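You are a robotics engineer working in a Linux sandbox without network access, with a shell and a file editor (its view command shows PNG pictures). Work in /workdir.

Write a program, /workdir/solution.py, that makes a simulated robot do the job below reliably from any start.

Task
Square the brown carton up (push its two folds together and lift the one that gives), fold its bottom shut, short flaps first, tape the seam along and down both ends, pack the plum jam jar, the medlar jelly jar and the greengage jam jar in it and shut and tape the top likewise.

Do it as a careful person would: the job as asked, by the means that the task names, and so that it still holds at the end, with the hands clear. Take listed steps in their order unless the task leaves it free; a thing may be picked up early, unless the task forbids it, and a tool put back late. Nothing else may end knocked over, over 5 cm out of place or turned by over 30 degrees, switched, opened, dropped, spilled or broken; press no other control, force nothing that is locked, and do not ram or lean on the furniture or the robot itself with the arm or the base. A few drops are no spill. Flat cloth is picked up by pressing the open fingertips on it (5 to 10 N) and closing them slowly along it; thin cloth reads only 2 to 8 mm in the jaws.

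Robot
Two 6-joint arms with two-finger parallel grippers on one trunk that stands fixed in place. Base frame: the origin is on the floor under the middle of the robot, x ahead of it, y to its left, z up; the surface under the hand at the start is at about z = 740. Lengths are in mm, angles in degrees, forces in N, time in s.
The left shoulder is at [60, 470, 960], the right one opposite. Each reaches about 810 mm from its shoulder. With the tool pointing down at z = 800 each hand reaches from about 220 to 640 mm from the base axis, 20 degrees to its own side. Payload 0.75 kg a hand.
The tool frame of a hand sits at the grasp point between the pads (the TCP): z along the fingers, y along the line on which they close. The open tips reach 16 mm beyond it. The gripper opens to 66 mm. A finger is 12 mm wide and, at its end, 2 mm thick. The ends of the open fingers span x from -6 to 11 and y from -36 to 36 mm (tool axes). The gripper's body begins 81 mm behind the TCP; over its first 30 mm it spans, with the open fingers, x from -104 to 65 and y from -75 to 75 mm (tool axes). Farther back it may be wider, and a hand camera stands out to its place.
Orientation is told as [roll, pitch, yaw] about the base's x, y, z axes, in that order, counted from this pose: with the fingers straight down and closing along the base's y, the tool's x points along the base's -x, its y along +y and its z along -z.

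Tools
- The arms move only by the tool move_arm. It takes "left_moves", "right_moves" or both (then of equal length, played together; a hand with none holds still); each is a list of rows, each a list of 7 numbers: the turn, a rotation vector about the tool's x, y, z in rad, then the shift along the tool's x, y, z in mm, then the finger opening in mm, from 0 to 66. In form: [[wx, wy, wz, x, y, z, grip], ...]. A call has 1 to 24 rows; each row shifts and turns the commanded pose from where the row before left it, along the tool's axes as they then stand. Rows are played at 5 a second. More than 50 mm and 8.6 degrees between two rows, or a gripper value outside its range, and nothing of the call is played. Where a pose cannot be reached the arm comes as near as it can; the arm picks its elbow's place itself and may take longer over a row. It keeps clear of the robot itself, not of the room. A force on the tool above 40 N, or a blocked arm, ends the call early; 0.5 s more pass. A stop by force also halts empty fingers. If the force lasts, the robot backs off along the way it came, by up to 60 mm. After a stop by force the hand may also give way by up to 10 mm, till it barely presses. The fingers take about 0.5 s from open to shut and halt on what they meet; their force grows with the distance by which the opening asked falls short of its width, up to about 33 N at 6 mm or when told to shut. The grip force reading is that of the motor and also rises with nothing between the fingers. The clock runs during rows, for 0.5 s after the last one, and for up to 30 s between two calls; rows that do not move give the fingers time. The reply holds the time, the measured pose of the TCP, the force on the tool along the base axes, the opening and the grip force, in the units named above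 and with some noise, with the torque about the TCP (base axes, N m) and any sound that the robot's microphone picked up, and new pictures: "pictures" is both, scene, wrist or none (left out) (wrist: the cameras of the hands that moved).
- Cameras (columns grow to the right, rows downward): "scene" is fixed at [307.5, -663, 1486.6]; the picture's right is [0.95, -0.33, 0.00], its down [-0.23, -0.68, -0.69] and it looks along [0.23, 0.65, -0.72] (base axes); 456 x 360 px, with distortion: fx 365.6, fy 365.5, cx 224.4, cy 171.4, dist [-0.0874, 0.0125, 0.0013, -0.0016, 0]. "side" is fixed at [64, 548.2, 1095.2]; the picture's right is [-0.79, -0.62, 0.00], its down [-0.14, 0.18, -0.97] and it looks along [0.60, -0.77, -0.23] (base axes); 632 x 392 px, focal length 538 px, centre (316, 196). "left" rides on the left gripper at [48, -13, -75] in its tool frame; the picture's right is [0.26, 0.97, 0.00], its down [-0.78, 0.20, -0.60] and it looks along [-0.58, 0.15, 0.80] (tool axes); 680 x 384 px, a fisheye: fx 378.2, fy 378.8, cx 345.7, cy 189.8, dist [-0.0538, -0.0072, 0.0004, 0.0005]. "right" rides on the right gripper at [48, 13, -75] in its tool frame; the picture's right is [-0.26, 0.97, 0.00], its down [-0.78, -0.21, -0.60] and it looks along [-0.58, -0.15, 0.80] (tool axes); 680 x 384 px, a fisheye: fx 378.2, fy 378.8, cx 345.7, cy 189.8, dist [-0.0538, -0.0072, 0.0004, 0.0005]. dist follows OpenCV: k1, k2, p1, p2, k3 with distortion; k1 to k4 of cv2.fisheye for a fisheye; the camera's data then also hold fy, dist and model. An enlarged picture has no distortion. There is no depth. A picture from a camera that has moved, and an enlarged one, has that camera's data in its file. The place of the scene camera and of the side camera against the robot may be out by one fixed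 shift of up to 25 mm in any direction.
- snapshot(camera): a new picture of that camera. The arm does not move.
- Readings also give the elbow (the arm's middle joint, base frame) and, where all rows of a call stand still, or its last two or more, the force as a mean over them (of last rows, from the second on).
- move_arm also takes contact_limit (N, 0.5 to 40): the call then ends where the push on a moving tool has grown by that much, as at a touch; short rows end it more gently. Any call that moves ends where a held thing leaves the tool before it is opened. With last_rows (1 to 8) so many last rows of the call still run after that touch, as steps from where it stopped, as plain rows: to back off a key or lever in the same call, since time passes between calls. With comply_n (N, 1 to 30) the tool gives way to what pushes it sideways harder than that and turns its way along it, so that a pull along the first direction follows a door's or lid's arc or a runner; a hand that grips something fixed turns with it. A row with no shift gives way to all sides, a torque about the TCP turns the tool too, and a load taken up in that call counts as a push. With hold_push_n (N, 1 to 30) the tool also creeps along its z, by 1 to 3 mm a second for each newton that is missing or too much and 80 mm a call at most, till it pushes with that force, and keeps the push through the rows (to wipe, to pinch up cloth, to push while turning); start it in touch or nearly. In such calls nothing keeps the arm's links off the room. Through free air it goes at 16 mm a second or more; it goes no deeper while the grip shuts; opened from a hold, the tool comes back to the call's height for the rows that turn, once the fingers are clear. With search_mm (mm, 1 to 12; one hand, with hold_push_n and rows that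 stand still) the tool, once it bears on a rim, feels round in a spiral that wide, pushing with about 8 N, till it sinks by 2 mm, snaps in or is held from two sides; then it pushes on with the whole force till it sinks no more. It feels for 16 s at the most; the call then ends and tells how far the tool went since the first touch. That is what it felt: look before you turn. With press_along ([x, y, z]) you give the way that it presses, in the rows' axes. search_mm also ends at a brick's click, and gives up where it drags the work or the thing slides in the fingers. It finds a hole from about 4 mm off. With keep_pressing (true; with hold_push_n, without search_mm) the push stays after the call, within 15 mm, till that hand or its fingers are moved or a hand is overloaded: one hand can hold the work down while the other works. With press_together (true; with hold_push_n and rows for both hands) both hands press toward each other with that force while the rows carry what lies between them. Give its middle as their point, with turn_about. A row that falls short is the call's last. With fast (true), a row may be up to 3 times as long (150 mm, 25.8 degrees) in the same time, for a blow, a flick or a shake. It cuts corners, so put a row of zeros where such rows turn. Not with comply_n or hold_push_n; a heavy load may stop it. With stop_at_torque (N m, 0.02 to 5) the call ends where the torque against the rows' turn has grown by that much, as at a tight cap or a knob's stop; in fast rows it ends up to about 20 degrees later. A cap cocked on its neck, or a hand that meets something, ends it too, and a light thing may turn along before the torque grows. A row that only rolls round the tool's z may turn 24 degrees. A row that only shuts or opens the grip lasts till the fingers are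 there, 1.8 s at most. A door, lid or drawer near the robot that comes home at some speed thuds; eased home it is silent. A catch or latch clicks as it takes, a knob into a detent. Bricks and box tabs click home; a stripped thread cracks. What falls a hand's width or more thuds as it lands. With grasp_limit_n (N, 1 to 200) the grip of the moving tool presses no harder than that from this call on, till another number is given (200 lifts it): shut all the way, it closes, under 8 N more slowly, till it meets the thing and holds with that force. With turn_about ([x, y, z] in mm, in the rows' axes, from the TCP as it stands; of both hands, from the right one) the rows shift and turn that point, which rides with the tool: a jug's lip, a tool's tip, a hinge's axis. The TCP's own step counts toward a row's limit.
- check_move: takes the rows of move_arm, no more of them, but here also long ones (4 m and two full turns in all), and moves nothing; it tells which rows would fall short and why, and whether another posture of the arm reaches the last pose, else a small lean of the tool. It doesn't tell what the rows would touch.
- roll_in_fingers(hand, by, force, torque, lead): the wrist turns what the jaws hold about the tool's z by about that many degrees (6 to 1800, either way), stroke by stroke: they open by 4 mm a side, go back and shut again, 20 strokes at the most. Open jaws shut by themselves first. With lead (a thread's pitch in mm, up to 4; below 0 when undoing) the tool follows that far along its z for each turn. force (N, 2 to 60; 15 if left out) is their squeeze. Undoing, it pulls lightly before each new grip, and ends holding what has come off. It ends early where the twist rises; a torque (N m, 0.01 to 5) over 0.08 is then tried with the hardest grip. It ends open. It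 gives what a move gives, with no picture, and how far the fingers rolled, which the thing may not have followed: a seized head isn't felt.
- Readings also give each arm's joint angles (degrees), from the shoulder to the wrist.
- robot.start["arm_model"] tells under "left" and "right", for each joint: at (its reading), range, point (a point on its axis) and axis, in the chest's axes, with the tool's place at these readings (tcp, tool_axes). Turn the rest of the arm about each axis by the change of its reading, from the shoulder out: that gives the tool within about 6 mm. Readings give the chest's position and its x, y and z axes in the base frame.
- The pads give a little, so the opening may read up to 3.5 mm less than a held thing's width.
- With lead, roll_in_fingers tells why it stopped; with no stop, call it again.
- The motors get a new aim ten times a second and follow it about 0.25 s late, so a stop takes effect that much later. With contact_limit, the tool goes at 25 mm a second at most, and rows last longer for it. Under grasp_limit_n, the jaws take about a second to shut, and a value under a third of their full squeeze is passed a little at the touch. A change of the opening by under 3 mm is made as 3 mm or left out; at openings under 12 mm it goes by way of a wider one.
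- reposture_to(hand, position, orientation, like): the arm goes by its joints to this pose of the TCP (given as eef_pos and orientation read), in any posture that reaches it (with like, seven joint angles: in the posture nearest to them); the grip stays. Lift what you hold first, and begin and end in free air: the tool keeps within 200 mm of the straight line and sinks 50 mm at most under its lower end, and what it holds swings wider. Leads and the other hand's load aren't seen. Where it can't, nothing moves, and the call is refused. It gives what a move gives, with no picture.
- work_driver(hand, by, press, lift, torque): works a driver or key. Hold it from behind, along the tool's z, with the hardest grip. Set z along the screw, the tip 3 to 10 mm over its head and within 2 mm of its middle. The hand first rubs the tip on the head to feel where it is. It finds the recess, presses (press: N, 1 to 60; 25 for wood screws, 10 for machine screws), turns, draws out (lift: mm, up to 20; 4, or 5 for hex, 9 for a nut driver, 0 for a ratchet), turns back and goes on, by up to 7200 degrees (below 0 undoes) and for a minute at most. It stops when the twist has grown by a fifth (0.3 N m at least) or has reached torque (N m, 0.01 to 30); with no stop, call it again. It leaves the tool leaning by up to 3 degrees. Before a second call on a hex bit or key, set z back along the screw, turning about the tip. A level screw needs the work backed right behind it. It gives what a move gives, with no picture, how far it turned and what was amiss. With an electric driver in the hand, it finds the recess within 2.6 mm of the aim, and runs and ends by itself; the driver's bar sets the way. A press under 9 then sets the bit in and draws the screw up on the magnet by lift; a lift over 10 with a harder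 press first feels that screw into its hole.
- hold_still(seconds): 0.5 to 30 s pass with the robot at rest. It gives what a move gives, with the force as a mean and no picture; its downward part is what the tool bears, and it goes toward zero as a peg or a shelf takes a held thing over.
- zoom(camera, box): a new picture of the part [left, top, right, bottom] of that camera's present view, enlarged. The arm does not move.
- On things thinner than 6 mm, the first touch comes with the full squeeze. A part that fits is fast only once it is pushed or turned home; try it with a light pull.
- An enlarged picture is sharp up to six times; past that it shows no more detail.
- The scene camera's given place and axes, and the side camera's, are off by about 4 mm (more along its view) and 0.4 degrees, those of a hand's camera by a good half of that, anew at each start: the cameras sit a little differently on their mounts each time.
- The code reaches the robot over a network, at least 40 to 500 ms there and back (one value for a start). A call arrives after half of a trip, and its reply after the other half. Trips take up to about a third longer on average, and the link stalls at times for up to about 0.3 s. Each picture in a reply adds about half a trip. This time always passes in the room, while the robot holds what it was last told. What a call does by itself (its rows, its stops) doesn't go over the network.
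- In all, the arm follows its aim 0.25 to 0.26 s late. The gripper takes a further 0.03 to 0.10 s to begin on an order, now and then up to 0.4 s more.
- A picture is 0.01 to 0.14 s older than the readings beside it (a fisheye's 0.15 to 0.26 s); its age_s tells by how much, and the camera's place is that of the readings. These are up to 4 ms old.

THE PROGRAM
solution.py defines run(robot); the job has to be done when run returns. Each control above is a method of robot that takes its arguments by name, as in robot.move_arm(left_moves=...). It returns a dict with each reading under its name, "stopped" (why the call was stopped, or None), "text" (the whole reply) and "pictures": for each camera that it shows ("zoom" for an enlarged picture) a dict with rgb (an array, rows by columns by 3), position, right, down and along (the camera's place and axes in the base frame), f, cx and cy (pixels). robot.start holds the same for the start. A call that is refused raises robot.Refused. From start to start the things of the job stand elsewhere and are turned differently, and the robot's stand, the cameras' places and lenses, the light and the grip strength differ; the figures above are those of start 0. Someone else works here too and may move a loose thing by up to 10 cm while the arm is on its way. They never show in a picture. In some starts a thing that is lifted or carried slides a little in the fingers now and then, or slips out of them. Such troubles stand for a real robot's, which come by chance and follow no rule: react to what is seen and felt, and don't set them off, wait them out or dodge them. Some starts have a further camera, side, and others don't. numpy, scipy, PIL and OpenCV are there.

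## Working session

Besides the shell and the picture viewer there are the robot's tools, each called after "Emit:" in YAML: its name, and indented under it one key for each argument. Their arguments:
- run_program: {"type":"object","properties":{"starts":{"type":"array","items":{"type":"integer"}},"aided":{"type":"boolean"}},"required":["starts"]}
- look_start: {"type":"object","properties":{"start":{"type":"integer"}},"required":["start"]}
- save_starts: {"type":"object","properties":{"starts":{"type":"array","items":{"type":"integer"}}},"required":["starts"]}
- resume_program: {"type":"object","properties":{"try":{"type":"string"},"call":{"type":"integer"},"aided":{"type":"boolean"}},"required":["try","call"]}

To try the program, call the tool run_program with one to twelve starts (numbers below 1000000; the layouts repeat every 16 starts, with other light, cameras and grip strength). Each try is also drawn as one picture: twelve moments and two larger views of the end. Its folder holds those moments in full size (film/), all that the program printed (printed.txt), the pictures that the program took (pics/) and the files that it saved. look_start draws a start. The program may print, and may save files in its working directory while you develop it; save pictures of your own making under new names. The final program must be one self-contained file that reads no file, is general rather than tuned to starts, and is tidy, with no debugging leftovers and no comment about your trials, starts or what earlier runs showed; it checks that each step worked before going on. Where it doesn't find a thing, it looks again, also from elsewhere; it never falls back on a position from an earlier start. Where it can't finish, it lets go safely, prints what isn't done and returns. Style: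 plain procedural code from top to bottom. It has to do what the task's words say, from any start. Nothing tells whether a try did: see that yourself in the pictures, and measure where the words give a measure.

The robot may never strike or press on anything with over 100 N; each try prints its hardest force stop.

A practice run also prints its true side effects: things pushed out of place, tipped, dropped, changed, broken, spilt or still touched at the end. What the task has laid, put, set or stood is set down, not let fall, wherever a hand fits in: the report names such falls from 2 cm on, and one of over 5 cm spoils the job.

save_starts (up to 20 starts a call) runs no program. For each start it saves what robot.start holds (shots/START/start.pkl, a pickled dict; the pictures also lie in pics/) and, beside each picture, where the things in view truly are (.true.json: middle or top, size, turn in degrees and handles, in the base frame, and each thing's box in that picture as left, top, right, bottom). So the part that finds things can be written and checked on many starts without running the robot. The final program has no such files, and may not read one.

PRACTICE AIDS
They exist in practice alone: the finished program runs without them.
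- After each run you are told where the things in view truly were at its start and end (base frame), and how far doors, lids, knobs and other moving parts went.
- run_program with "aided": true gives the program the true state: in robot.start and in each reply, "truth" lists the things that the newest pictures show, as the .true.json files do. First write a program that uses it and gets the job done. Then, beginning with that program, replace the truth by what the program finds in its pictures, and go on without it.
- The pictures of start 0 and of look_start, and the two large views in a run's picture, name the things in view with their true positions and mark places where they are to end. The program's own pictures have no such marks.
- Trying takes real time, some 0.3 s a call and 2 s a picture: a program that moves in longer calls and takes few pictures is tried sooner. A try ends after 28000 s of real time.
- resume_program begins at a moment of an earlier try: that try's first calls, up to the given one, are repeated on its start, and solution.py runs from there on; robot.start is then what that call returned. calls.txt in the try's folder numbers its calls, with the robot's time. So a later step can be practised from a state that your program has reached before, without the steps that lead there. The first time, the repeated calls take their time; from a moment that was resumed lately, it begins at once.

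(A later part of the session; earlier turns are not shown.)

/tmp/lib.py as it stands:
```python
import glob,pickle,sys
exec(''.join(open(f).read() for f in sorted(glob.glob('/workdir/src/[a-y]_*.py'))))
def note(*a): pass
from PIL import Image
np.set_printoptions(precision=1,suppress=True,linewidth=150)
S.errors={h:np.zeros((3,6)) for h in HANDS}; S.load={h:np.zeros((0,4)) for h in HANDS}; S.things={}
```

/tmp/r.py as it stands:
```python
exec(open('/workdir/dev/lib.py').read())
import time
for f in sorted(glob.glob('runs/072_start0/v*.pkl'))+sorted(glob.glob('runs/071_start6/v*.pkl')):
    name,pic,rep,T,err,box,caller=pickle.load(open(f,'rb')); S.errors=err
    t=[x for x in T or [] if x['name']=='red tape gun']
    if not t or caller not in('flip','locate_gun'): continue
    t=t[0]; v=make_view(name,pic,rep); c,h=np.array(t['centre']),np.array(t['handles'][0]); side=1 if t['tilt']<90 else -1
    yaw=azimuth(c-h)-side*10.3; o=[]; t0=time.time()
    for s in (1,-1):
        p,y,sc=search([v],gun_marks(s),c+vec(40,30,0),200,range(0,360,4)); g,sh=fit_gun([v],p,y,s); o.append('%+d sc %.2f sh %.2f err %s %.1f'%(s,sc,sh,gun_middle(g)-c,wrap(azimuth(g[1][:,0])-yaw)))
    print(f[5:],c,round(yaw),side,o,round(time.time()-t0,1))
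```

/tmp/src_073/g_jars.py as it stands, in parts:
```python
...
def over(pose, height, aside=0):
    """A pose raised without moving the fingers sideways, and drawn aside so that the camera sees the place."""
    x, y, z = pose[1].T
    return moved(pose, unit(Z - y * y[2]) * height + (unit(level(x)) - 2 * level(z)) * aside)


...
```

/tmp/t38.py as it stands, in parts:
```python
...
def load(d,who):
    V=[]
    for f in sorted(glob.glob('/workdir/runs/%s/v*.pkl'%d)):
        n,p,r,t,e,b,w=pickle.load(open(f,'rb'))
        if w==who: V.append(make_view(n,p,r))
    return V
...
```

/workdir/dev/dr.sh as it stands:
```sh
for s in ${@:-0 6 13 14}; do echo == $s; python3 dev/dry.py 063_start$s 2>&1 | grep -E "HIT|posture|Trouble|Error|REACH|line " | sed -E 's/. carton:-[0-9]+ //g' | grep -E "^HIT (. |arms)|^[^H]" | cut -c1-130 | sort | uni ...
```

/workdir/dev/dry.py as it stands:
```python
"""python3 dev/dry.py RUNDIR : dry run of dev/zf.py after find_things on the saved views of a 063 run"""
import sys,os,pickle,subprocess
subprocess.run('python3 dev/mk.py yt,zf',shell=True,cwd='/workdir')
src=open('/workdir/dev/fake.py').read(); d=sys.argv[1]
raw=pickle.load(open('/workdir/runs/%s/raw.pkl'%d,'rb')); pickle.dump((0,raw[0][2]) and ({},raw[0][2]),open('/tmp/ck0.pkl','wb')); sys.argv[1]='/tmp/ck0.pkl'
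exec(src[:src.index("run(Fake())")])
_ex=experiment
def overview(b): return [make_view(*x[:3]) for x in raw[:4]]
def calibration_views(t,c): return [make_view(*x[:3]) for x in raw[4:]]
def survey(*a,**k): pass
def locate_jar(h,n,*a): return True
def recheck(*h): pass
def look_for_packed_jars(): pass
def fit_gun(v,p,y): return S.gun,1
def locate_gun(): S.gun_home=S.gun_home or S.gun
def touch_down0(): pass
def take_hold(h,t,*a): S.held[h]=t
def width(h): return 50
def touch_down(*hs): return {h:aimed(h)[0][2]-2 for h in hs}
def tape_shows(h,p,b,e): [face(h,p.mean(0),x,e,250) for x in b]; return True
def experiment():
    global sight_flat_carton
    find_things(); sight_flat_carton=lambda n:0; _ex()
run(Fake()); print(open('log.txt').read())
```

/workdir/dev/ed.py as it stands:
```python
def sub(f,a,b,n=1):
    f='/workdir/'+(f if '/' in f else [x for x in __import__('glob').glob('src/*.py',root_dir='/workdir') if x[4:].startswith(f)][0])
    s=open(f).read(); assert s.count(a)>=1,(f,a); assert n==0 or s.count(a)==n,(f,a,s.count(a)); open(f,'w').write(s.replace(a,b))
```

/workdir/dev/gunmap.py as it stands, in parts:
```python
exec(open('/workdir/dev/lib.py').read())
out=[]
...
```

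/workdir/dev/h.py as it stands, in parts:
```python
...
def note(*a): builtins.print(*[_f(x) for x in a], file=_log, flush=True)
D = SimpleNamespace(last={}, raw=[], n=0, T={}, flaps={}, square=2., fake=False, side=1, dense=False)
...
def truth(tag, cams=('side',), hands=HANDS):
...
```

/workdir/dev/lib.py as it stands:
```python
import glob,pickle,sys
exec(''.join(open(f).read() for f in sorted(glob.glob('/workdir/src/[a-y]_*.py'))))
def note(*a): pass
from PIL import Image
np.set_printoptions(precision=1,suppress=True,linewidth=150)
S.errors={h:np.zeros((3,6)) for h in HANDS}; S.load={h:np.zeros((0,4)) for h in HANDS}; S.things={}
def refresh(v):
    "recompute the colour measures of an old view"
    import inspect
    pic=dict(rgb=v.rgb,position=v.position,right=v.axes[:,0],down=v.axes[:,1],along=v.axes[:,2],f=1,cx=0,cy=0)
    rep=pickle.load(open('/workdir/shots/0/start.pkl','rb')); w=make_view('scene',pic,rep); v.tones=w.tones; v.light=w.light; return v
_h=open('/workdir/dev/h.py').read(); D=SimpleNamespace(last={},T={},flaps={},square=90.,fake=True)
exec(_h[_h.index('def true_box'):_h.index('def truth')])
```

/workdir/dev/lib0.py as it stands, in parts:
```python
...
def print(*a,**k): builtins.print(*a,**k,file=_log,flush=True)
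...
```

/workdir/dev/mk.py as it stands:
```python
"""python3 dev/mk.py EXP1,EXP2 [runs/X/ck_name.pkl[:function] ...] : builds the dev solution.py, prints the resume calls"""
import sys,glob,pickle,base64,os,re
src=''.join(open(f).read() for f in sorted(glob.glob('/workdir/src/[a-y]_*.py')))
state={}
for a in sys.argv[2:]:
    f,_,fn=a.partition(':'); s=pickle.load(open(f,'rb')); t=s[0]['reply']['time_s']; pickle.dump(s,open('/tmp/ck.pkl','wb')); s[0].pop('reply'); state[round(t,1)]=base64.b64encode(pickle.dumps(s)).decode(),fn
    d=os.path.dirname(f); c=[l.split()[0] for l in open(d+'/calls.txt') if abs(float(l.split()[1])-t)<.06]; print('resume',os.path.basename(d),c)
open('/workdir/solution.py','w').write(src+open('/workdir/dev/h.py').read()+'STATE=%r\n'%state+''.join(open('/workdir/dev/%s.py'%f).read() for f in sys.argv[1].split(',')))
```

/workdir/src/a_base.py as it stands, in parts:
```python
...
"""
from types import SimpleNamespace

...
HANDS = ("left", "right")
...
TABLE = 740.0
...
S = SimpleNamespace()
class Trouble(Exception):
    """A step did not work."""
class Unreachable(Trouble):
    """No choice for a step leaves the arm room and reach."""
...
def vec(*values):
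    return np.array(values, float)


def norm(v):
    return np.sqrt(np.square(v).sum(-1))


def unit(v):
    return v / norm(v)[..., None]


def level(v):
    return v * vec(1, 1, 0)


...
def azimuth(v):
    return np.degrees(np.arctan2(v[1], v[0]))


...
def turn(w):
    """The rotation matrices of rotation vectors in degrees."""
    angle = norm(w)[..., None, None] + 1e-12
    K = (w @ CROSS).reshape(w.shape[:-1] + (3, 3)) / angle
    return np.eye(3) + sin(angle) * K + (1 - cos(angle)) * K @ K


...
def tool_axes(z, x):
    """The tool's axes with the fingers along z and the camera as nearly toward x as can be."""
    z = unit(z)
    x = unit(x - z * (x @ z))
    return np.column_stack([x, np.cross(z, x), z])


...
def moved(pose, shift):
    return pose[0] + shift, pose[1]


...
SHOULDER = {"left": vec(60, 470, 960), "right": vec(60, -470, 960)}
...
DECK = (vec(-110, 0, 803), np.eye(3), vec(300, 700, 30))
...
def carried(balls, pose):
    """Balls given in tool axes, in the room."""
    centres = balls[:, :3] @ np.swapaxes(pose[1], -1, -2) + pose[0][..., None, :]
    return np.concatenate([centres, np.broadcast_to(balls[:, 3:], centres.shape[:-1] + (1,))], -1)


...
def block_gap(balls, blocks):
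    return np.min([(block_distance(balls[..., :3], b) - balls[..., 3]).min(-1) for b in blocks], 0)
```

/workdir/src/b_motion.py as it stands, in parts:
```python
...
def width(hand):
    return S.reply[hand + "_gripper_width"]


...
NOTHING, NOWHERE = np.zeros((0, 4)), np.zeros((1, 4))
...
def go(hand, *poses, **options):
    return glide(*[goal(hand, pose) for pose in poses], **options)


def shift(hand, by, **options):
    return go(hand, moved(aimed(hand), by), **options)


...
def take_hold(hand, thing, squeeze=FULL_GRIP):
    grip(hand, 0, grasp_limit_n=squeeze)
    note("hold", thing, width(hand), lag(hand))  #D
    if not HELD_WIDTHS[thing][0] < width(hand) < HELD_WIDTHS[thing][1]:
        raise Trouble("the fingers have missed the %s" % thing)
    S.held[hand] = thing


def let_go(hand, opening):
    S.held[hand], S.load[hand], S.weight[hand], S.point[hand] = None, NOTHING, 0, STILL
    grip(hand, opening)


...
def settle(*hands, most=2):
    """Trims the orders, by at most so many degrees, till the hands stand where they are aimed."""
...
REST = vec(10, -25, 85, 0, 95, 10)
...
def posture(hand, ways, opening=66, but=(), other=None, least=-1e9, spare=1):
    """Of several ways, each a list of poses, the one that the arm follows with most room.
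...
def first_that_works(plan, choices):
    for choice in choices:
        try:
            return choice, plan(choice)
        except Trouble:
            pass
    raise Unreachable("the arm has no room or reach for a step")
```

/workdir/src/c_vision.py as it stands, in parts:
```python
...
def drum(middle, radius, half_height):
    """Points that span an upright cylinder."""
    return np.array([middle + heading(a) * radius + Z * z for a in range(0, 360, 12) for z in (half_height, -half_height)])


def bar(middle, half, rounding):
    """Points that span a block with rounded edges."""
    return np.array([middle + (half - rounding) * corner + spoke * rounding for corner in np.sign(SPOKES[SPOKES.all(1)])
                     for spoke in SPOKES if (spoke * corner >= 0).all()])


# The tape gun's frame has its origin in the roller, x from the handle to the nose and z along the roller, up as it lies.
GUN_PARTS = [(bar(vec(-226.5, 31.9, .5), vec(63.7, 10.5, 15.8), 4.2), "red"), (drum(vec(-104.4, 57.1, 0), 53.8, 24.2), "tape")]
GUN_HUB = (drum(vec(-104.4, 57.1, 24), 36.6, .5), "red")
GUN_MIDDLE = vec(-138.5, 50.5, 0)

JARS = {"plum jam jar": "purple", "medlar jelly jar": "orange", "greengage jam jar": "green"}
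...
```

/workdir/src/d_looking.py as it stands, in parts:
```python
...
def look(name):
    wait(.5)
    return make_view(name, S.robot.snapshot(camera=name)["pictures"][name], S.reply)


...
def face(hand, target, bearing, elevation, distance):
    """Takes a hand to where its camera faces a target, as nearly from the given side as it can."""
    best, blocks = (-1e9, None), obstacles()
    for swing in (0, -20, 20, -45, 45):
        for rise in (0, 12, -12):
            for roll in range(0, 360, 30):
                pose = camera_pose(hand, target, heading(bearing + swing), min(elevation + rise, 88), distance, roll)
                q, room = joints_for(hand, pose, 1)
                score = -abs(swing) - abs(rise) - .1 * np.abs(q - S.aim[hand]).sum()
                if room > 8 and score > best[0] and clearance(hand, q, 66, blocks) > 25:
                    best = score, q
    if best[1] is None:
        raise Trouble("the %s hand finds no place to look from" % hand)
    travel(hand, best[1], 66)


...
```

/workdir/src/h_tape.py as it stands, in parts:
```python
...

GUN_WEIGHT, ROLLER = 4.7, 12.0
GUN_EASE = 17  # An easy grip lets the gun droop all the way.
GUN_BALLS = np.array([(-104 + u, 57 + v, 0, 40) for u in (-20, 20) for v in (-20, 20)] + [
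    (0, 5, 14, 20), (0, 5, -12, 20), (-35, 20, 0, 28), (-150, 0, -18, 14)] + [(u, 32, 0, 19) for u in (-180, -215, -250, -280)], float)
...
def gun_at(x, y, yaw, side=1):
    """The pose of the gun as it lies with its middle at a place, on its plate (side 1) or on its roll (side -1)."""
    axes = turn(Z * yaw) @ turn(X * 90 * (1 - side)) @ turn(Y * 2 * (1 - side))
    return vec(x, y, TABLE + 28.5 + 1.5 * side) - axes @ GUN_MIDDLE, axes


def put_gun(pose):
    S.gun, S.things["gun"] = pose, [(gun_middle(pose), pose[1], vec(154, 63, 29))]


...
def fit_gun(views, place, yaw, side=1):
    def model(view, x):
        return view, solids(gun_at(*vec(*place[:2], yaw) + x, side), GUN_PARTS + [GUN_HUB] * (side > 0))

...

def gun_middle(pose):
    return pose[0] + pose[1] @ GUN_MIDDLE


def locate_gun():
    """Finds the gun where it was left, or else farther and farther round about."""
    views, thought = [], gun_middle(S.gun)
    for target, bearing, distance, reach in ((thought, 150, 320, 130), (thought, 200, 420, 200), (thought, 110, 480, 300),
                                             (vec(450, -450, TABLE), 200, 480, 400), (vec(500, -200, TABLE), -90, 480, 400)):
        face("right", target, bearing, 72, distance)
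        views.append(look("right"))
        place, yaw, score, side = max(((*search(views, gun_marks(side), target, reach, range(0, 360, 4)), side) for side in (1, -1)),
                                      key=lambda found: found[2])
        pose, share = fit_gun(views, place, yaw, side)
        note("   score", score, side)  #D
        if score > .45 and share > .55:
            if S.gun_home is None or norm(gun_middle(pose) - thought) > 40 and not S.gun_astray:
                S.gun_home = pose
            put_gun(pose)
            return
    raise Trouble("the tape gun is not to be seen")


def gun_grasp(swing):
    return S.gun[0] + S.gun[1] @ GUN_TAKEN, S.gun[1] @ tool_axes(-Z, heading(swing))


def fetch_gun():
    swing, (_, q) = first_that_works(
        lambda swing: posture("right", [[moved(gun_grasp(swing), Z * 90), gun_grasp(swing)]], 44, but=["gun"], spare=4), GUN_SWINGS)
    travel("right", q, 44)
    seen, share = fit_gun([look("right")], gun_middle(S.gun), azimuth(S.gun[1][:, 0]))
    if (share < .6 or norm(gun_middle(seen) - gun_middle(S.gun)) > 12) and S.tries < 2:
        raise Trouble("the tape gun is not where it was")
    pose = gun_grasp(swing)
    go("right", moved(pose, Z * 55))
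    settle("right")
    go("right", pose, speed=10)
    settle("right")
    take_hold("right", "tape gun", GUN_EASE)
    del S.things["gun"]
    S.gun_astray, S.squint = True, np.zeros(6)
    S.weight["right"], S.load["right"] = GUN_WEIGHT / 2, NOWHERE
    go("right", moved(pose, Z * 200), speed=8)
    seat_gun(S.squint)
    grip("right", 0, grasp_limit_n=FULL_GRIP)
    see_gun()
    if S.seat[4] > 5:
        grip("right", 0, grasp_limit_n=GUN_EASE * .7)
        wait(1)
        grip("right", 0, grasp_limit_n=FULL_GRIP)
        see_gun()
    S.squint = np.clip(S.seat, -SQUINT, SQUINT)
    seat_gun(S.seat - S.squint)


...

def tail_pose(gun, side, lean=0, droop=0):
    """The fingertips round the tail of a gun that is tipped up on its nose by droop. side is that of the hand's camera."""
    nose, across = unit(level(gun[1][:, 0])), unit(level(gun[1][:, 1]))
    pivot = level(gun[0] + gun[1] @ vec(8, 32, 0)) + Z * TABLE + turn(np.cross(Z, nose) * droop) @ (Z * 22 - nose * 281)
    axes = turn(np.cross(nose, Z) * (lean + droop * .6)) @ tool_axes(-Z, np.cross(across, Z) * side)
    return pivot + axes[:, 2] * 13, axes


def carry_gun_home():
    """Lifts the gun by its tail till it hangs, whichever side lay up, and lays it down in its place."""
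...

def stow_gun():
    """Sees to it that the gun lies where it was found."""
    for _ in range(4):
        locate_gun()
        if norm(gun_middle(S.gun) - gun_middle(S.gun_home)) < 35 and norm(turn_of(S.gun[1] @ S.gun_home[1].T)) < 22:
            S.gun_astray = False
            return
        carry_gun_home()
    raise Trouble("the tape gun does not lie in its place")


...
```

View /workdir/v/a.png

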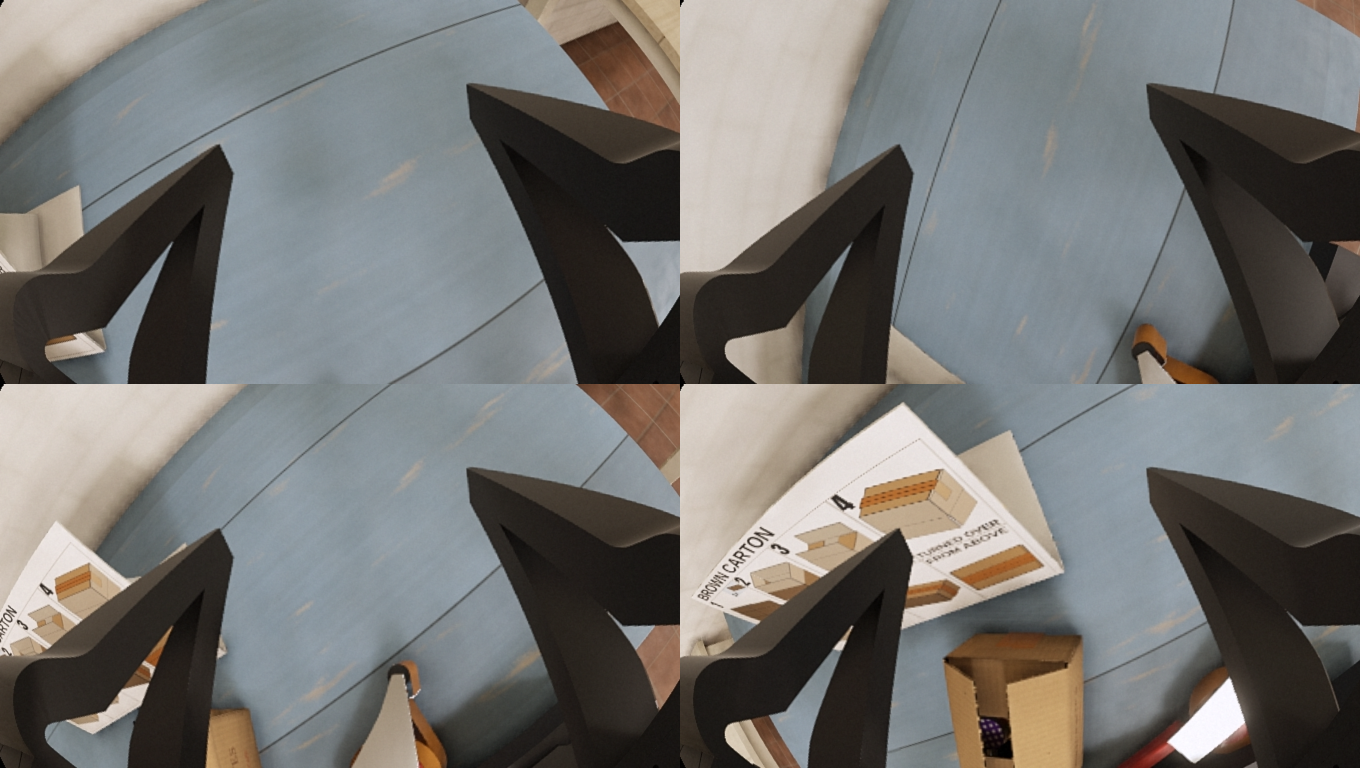

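```bash
cd /workdir; cat > /tmp/e.py <<'E'
exec(open('/workdir/dev/ed.py').read())
sub('c_','''GUN_PARTS = [(bar(vec(-226.5, 31.9, .5), vec(63.7, 10.5, 15.8), 4.2), "red"), (drum(vec(-104.4, 57.1, 0), 53.8, 24.2), "tape")]
GUN_HUB = (drum(vec(-104.4, 57.1, 24), 36.6, .5), "red")
GUN_MIDDLE = vec(-138.5, 50.5, 0)
''','''GUN_HANDLE, GUN_ROLL = bar(vec(-226.5, 31.9, .5), vec(63.7, 10.5, 15.8), 4.2), drum(vec(-104.4, 57.1, 0), 53.8, 24.2)
GUN_PARTS, GUN_MIDDLE = [(GUN_HANDLE, "red"), (GUN_ROLL, "tape")], vec(-138.5, 50.5, 0)
GUN_FROM_ABOVE = {1: GUN_PARTS + [(drum(vec(-104.4, 57.1, 24), 36.6, .5), "red")],
                  -1: [(np.minimum(GUN_HANDLE, vec(-181, 99, 99)), "red"), (GUN_ROLL[GUN_ROLL[:, 1] > 76], "tape")]}
''')
sub('h_','GUN_PARTS + [GUN_HUB] * (side > 0))','GUN_FROM_ABOVE[side])')
sub('h_','''    for target, bearing, distance, reach in ((thought, 150, 320, 130), (thought, 200, 420, 200), (thought, 110, 480, 300),
                                             (vec(450, -450, TABLE), 200, 480, 400), (vec(500, -200, TABLE), -90, 480, 400)):
        face("right", target, bearing, 72, distance)
        views.append(look("right"))
''','''    for target, bearing, distance, reach in ((thought, 150, 320, 130), (thought, 200, 420, 200), (vec(290, -330, TABLE), -20, 430, 300),
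                                             (vec(520, -480, TABLE), 200, 480, 400), (vec(500, -200, TABLE), -90, 480, 400)):
        with suppress(Unreachable):
            face("right", target, bearing, 72, distance)
        views.append(look("right"))
''')
sub('d_l','raise Trouble("the %s hand finds no place to look from" % hand)','raise Unreachable("the %s hand finds no place to look from" % hand)')
sub('a_','from types import','from contextlib import suppress\nfrom types import')
E
python3 /tmp/e.py; python3 /tmp/r.py | cut -c1-230 | sed -n '1,5p;10p;15p;20p'
```

```text
072_start0/v001.pkl [ 539. -491.  769.] 10 1 ['+1 sc 0.77 sh 1.00 err [-1.7  3.1  1. ] 0.5', '-1 sc 0.37 sh 0.17 err [  42. -100.   -2.] -91.7'] 0.2
072_start0/v004.pkl [ 539. -485.  767.] 10 -1 ['+1 sc 0.26 sh 0.53 err [59.1 20.8  3. ] -158.3', '-1 sc 0.66 sh 0.59 err [ 2.9 -6.4  0. ] -3.3'] 0.2
072_start0/v005.pkl [ 538. -483.  767.] 10 -1 ['+1 sc 0.26 sh 0.42 err [-157.3  -37.6    3. ] -174.7', '-1 sc 0.76 sh 0.74 err [2.  3.6 0. ] 3.8'] 0.2
072_start0/v006.pkl [ 538. -483.  767.] 10 -1 ['+1 sc 0.22 sh 0.39 err [62.1 18.3  3. ] -166.3', '-1 sc 0.75 sh 0.60 err [-2.1 -3.1  0. ] 2.2'] 0.2
072_start0/v009.pkl [ 540. -490.  769.] 11 1 ['+1 sc 0.80 sh 1.00 err [-2.4  3.1  1. ] 0.8', '-1 sc 0.39 sh 0.33 err [-8.2 92.1 -2. ] -4.4'] 0.2
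071_start6/v179.pkl [ 224. -313.  767.] -69 -1 ['+1 sc 0.23 sh 0.85 err [-62.7 151.6   3. ] -172.4', '-1 sc 0.33 sh 0.50 err [-6.1 22.5  0. ] -7.3'] 0.2
071_start6/v188.pkl [ 224. -313.  767.] -69 -1 ['+1 sc 0.25 sh 0.53 err [-60.2 150.2   3. ] -176.1', '-1 sc 0.38 sh 0.80 err [-36.1   3.1   0. ] -14.5'] 0.2
071_start6/v197.pkl [ 224. -313.  767.] -69 -1 ['+1 sc 0.25 sh 0.75 err [49.8  8.1  3. ] 5.2', '-1 sc 0.41 sh 0.79 err [-7.7 -2.7  0. ] -0.1'] 0.2
```

```bash
cd /workdir; cat > /tmp/e.py <<'E'
exec(open('/workdir/dev/ed.py').read())
sub('h_','if score > .45 and share > .55:','if score > .45 and share > .5:')
sub('h_','''def gun_middle(pose):
    return pose[0] + pose[1] @ GUN_MIDDLE
''','''def gun_middle(pose):
    return pose[0] + pose[1] @ GUN_MIDDLE


def recheck_gun():
    """A last look from over the gun. Returns its pose as it shows from there."""
    seen, share = fit_gun([look("right")], gun_middle(S.gun), azimuth(S.gun[1][:, 0]), np.sign(S.gun[1][2, 2]))
    if (share < .5 or norm(gun_middle(seen) - gun_middle(S.gun)) > 14) and S.tries < 2:
        raise Trouble("the tape gun is not where it was")
    return seen if share > .5 else S.gun
''')
sub('h_','''    seen, share = fit_gun([look("right")], gun_middle(S.gun), azimuth(S.gun[1][:, 0]))
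    if (share < .6 or norm(gun_middle(seen) - gun_middle(S.gun)) > 12) and S.tries < 2:
        raise Trouble("the tape gun is not where it was")
    pose = gun_grasp(swing)
''','''    recheck_gun()
    pose = gun_grasp(swing)
''')
E
python3 /tmp/e.py; cat > /tmp/r.py <<'E'
exec(open('/workdir/dev/lib.py').read())
import time
class Done(Exception): pass
def travel(h,q,*a,**k): raise Done()
def rest(*h): pass
rng=np.random.default_rng(0)
for st in (0,6):
  s=pickle.load(open('/workdir/runs/071_start%d/ck_7.pkl'%st,'rb'))[0]; vars(S).update(s); S.aim={h:REST for h in HANDS}
  print(gun_middle(S.gun_home),azimuth(S.gun_home[1][:,0])); n=0; res=[]; t0=time.time()
  while n<60:
    x,y,yaw,side=rng.uniform(230,620),rng.uniform(-640,-200),rng.uniform(-120,90),rng.choice([1,-1]); g=gun_at(x,y,yaw,side)
    if block_gap(carried(GUN_BALLS*vec(1,1,1,.7),g),[DECK]+S.things['carton']+S.things['leaflet'])<0: continue
    n+=1; put_gun(g)
    try: carry_gun_home()
    except Done: res.append(1)
    except Trouble: res.append(0); print('  no',round(x),round(y),round(yaw),side,'tail',np.round(g[0]+g[1]@vec(-281,32,0))[:2])
  print(np.mean(res),time.time()-t0)
E
python3 /tmp/r.py
```

```text
[ 536.8 -488.5  770. ] 10.429513068666678
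  no 275 -319 75 -1 tail [ 220. -452.]
  no 256 -489 -30 -1 tail [ 142. -402.]
  no 474 -218 -42 -1 tail [ 382. -108.]
  no 522 -261 -68 -1 tail [ 486. -122.]
  no 285 -345 30 -1 tail [ 153. -400.]
  no 306 -386 6 -1 tail [ 163. -383.]
  no 264 -466 63 -1 tail [ 184. -585.]
0.8833333333333333 1.4317655563354492
[ 471.9 -509.4  770. ] 1.815977665133157
  no 280 -321 -61 -1 tail [ 227. -187.]
  no 283 -502 30 -1 tail [ 151. -558.]
  no 331 -571 29 -1 tail [ 198. -625.]
  no 305 -588 -14 -1 tail [ 171. -536.]
  no 548 -544 -104 -1 tail [ 601. -411.]
  no 305 -610 42 -1 tail [ 187. -692.]
  no 286 -634 -29 -1 tail [ 170. -549.]
  no 462 -322 -89 -1 tail [ 478. -180.]
  no 263 -498 75 -1 tail [ 208. -630.]
  no 419 -328 -53 1 tail [ 319. -225.]
  no 334 -637 31 -1 tail [ 203. -696.]
  no 275 -346 -119 -1 tail [ 359. -230.]
  no 301 -455 -41 -1 tail [ 205. -348.]
  no 290 -541 -25 -1 tail [ 169. -464.]
  no 308 -393 5 -1 tail [ 165. -388.]
0.75 2.5182058811187744
```

```bash
cd /workdir; cat > /tmp/e.py <<'E'
exec(open('/workdir/dev/ed.py').read())
s=open('/workdir/src/h_tape.py').read()
a,b=s.index('def tail_pose'),s.index('def stow_gun')
s=s[:a]+'''def tail_pose(gun, back, camera, lean=0, droop=0):
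    """The fingertips round the handle, so far back from the roller, of a gun that is tipped up on its nose by droop."""
    nose, across = unit(level(gun[1][:, 0])), unit(level(gun[1][:, 1]))
    pivot = level(gun[0] + gun[1] @ vec(8, 32, 0)) + Z * TABLE + turn(np.cross(Z, nose) * droop) @ (Z * 22 - nose * back)
    axes = turn(np.cross(nose, Z) * (lean + droop * .6)) @ tool_axes(-Z, np.cross(across, Z) * camera)
    return pivot + axes[:, 2] * 13, axes


def carry_gun_home():
    """Lifts the gun by its handle till it hangs, and lays it down in its place. Held by the very tail, it can be turned over."""
    def plan(choice):
        back, camera, lean, swing = choice
        side = 1 if back == GUN_TAIL else np.sign(S.gun[1][2, 2])
        home = gun_at(*gun_middle(S.gun_home)[:2], azimuth(S.gun_home[1][:, 0]) + swing, side)
        grasp = tail_pose(S.gun, back, camera, lean)
        out = level(grasp[0] - SHOULDER["right"])
        hang = level(SHOULDER["right"]) + unit(out) * np.clip(norm(out), 300, 440) + Z * (TABLE + back + 30), tail_pose(S.gun, back, camera)[1]
        down = [tail_pose(home, back, camera, 0, droop) for droop in range(90, -1, -10)]
        return (posture("right", [[moved(grasp, Z * 90), grasp, hang]], 50, but=["gun"], least=0, spare=4)[1], hang,
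                posture("right", [[moved(down[0], Z * 35), *down]], 22, but=["gun"], least=0, spare=4)[1], down, home)

    rest("left")
    choices = [(back, camera, lean, swing) for back in (GUN_TAIL, 250, 220) for lean in (0, 20, -20, 40, -40)
               for camera in (1, -1) for swing in (0, 15, -15)]
    (back, camera, lean, _), (first, hang, second, down, home) = first_that_works(plan, choices)
    travel("right", first, 50)
    grasp = tail_pose(recheck_gun(), back, camera, lean)
    go("right", moved(grasp, Z * 50))
    settle("right")
    go("right", grasp, speed=10)
    settle("right")
    take_hold("right", "tape gun", GUN_EASE)
    del S.things["gun"]
    S.weight["right"], S.load["right"] = GUN_WEIGHT, NOWHERE
    go("right", moved(grasp, Z * 100), hang, speed=10)
    truth("hang"); note(D.T.get("red tape gun"), width("right"))  #D
    S.load["right"] = np.array([(0, 0, back - up, radius) for up, radius in ((200, 25), (126, 75), (50, 45))], float)
    travel("right", second, pace=.5)
    settle("right")
    truth("hang"); note(D.T.get("red tape gun"), width("right"))  #D
    go("right", down[0], speed=6)
    S.weight["right"] = 0
    go("right", *down[1:], speed=10)
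    settle("right")
    let_go("right", 50)
    shift("right", Z * 100)
    put_gun(home)


'''+s[b:]
s=s.replace('GUN_WEIGHT, ROLLER = 4.7, 12.0','GUN_WEIGHT, ROLLER, GUN_TAIL = 4.7, 12.0, 281.0')
open('/workdir/src/h_tape.py','w').write(s)
E
python3 /tmp/e.py; python3 /tmp/r.py
```

```text
[ 536.8 -488.5  770. ] 10.429513068666678
  no 275 -319 75 -1 tail [ 220. -452.]
  no 256 -489 -30 -1 tail [ 142. -402.]
  no 474 -218 -42 -1 tail [ 382. -108.]
  no 264 -466 63 -1 tail [ 184. -585.]
0.9333333333333333 2.434373140335083
[ 471.9 -509.4  770. ] 1.815977665133157
  no 283 -502 30 -1 tail [ 151. -558.]
  no 263 -498 75 -1 tail [ 208. -630.]
0.9666666666666667 3.8891172409057617
```

```bash
cd /workdir; sed -i 's/def fit_gun(v,p,y): return/def fit_gun(v,p,y,*a): return/; s/^def recheck(\*h): pass/def recheck(*h): pass\ndef follow(h): pass/' dev/dry.py; bash dev/dr.sh 0 6 14; python3 dev/mk.py yt; python3 -c "
import ast;ast.parse(open('solution.py').read())"
```

```text
== 0
      1 posture right 24 0 (-6.5 25 97 4 59 171)
      1 posture left 25 0 (48 42 63 39 48 123)
      1 posture left 23 2 (21 44 118 -63 -74 -1.4)
      1 posture left 23 0 (48 39 55 -145 -57 -50)
== 6
      2 posture right 21 0 (-7.9 17 89 2.4 72 170)
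      1 posture right 11.3 0 (24 11.5 91 41 44 -60)
      1 posture left 23 0 (50 36 61 -151 -54 -48)
      1 HIT r fixed:-2 travel(hand, joints_for(hand, both(steps[0], 30)[hand][0], f
      1 HIT r fixed:-2 glide(both((end, *last)), both((end + Z * 5, *last), 30), sp
== 14
      1 posture left 25 0 (48 41 64 39 49 123)
      1 posture left 23 2 (21 44 118 -63 -72 -0.91)
      1 posture left 23 0 (48 38 56 -145 -55 -50)
```

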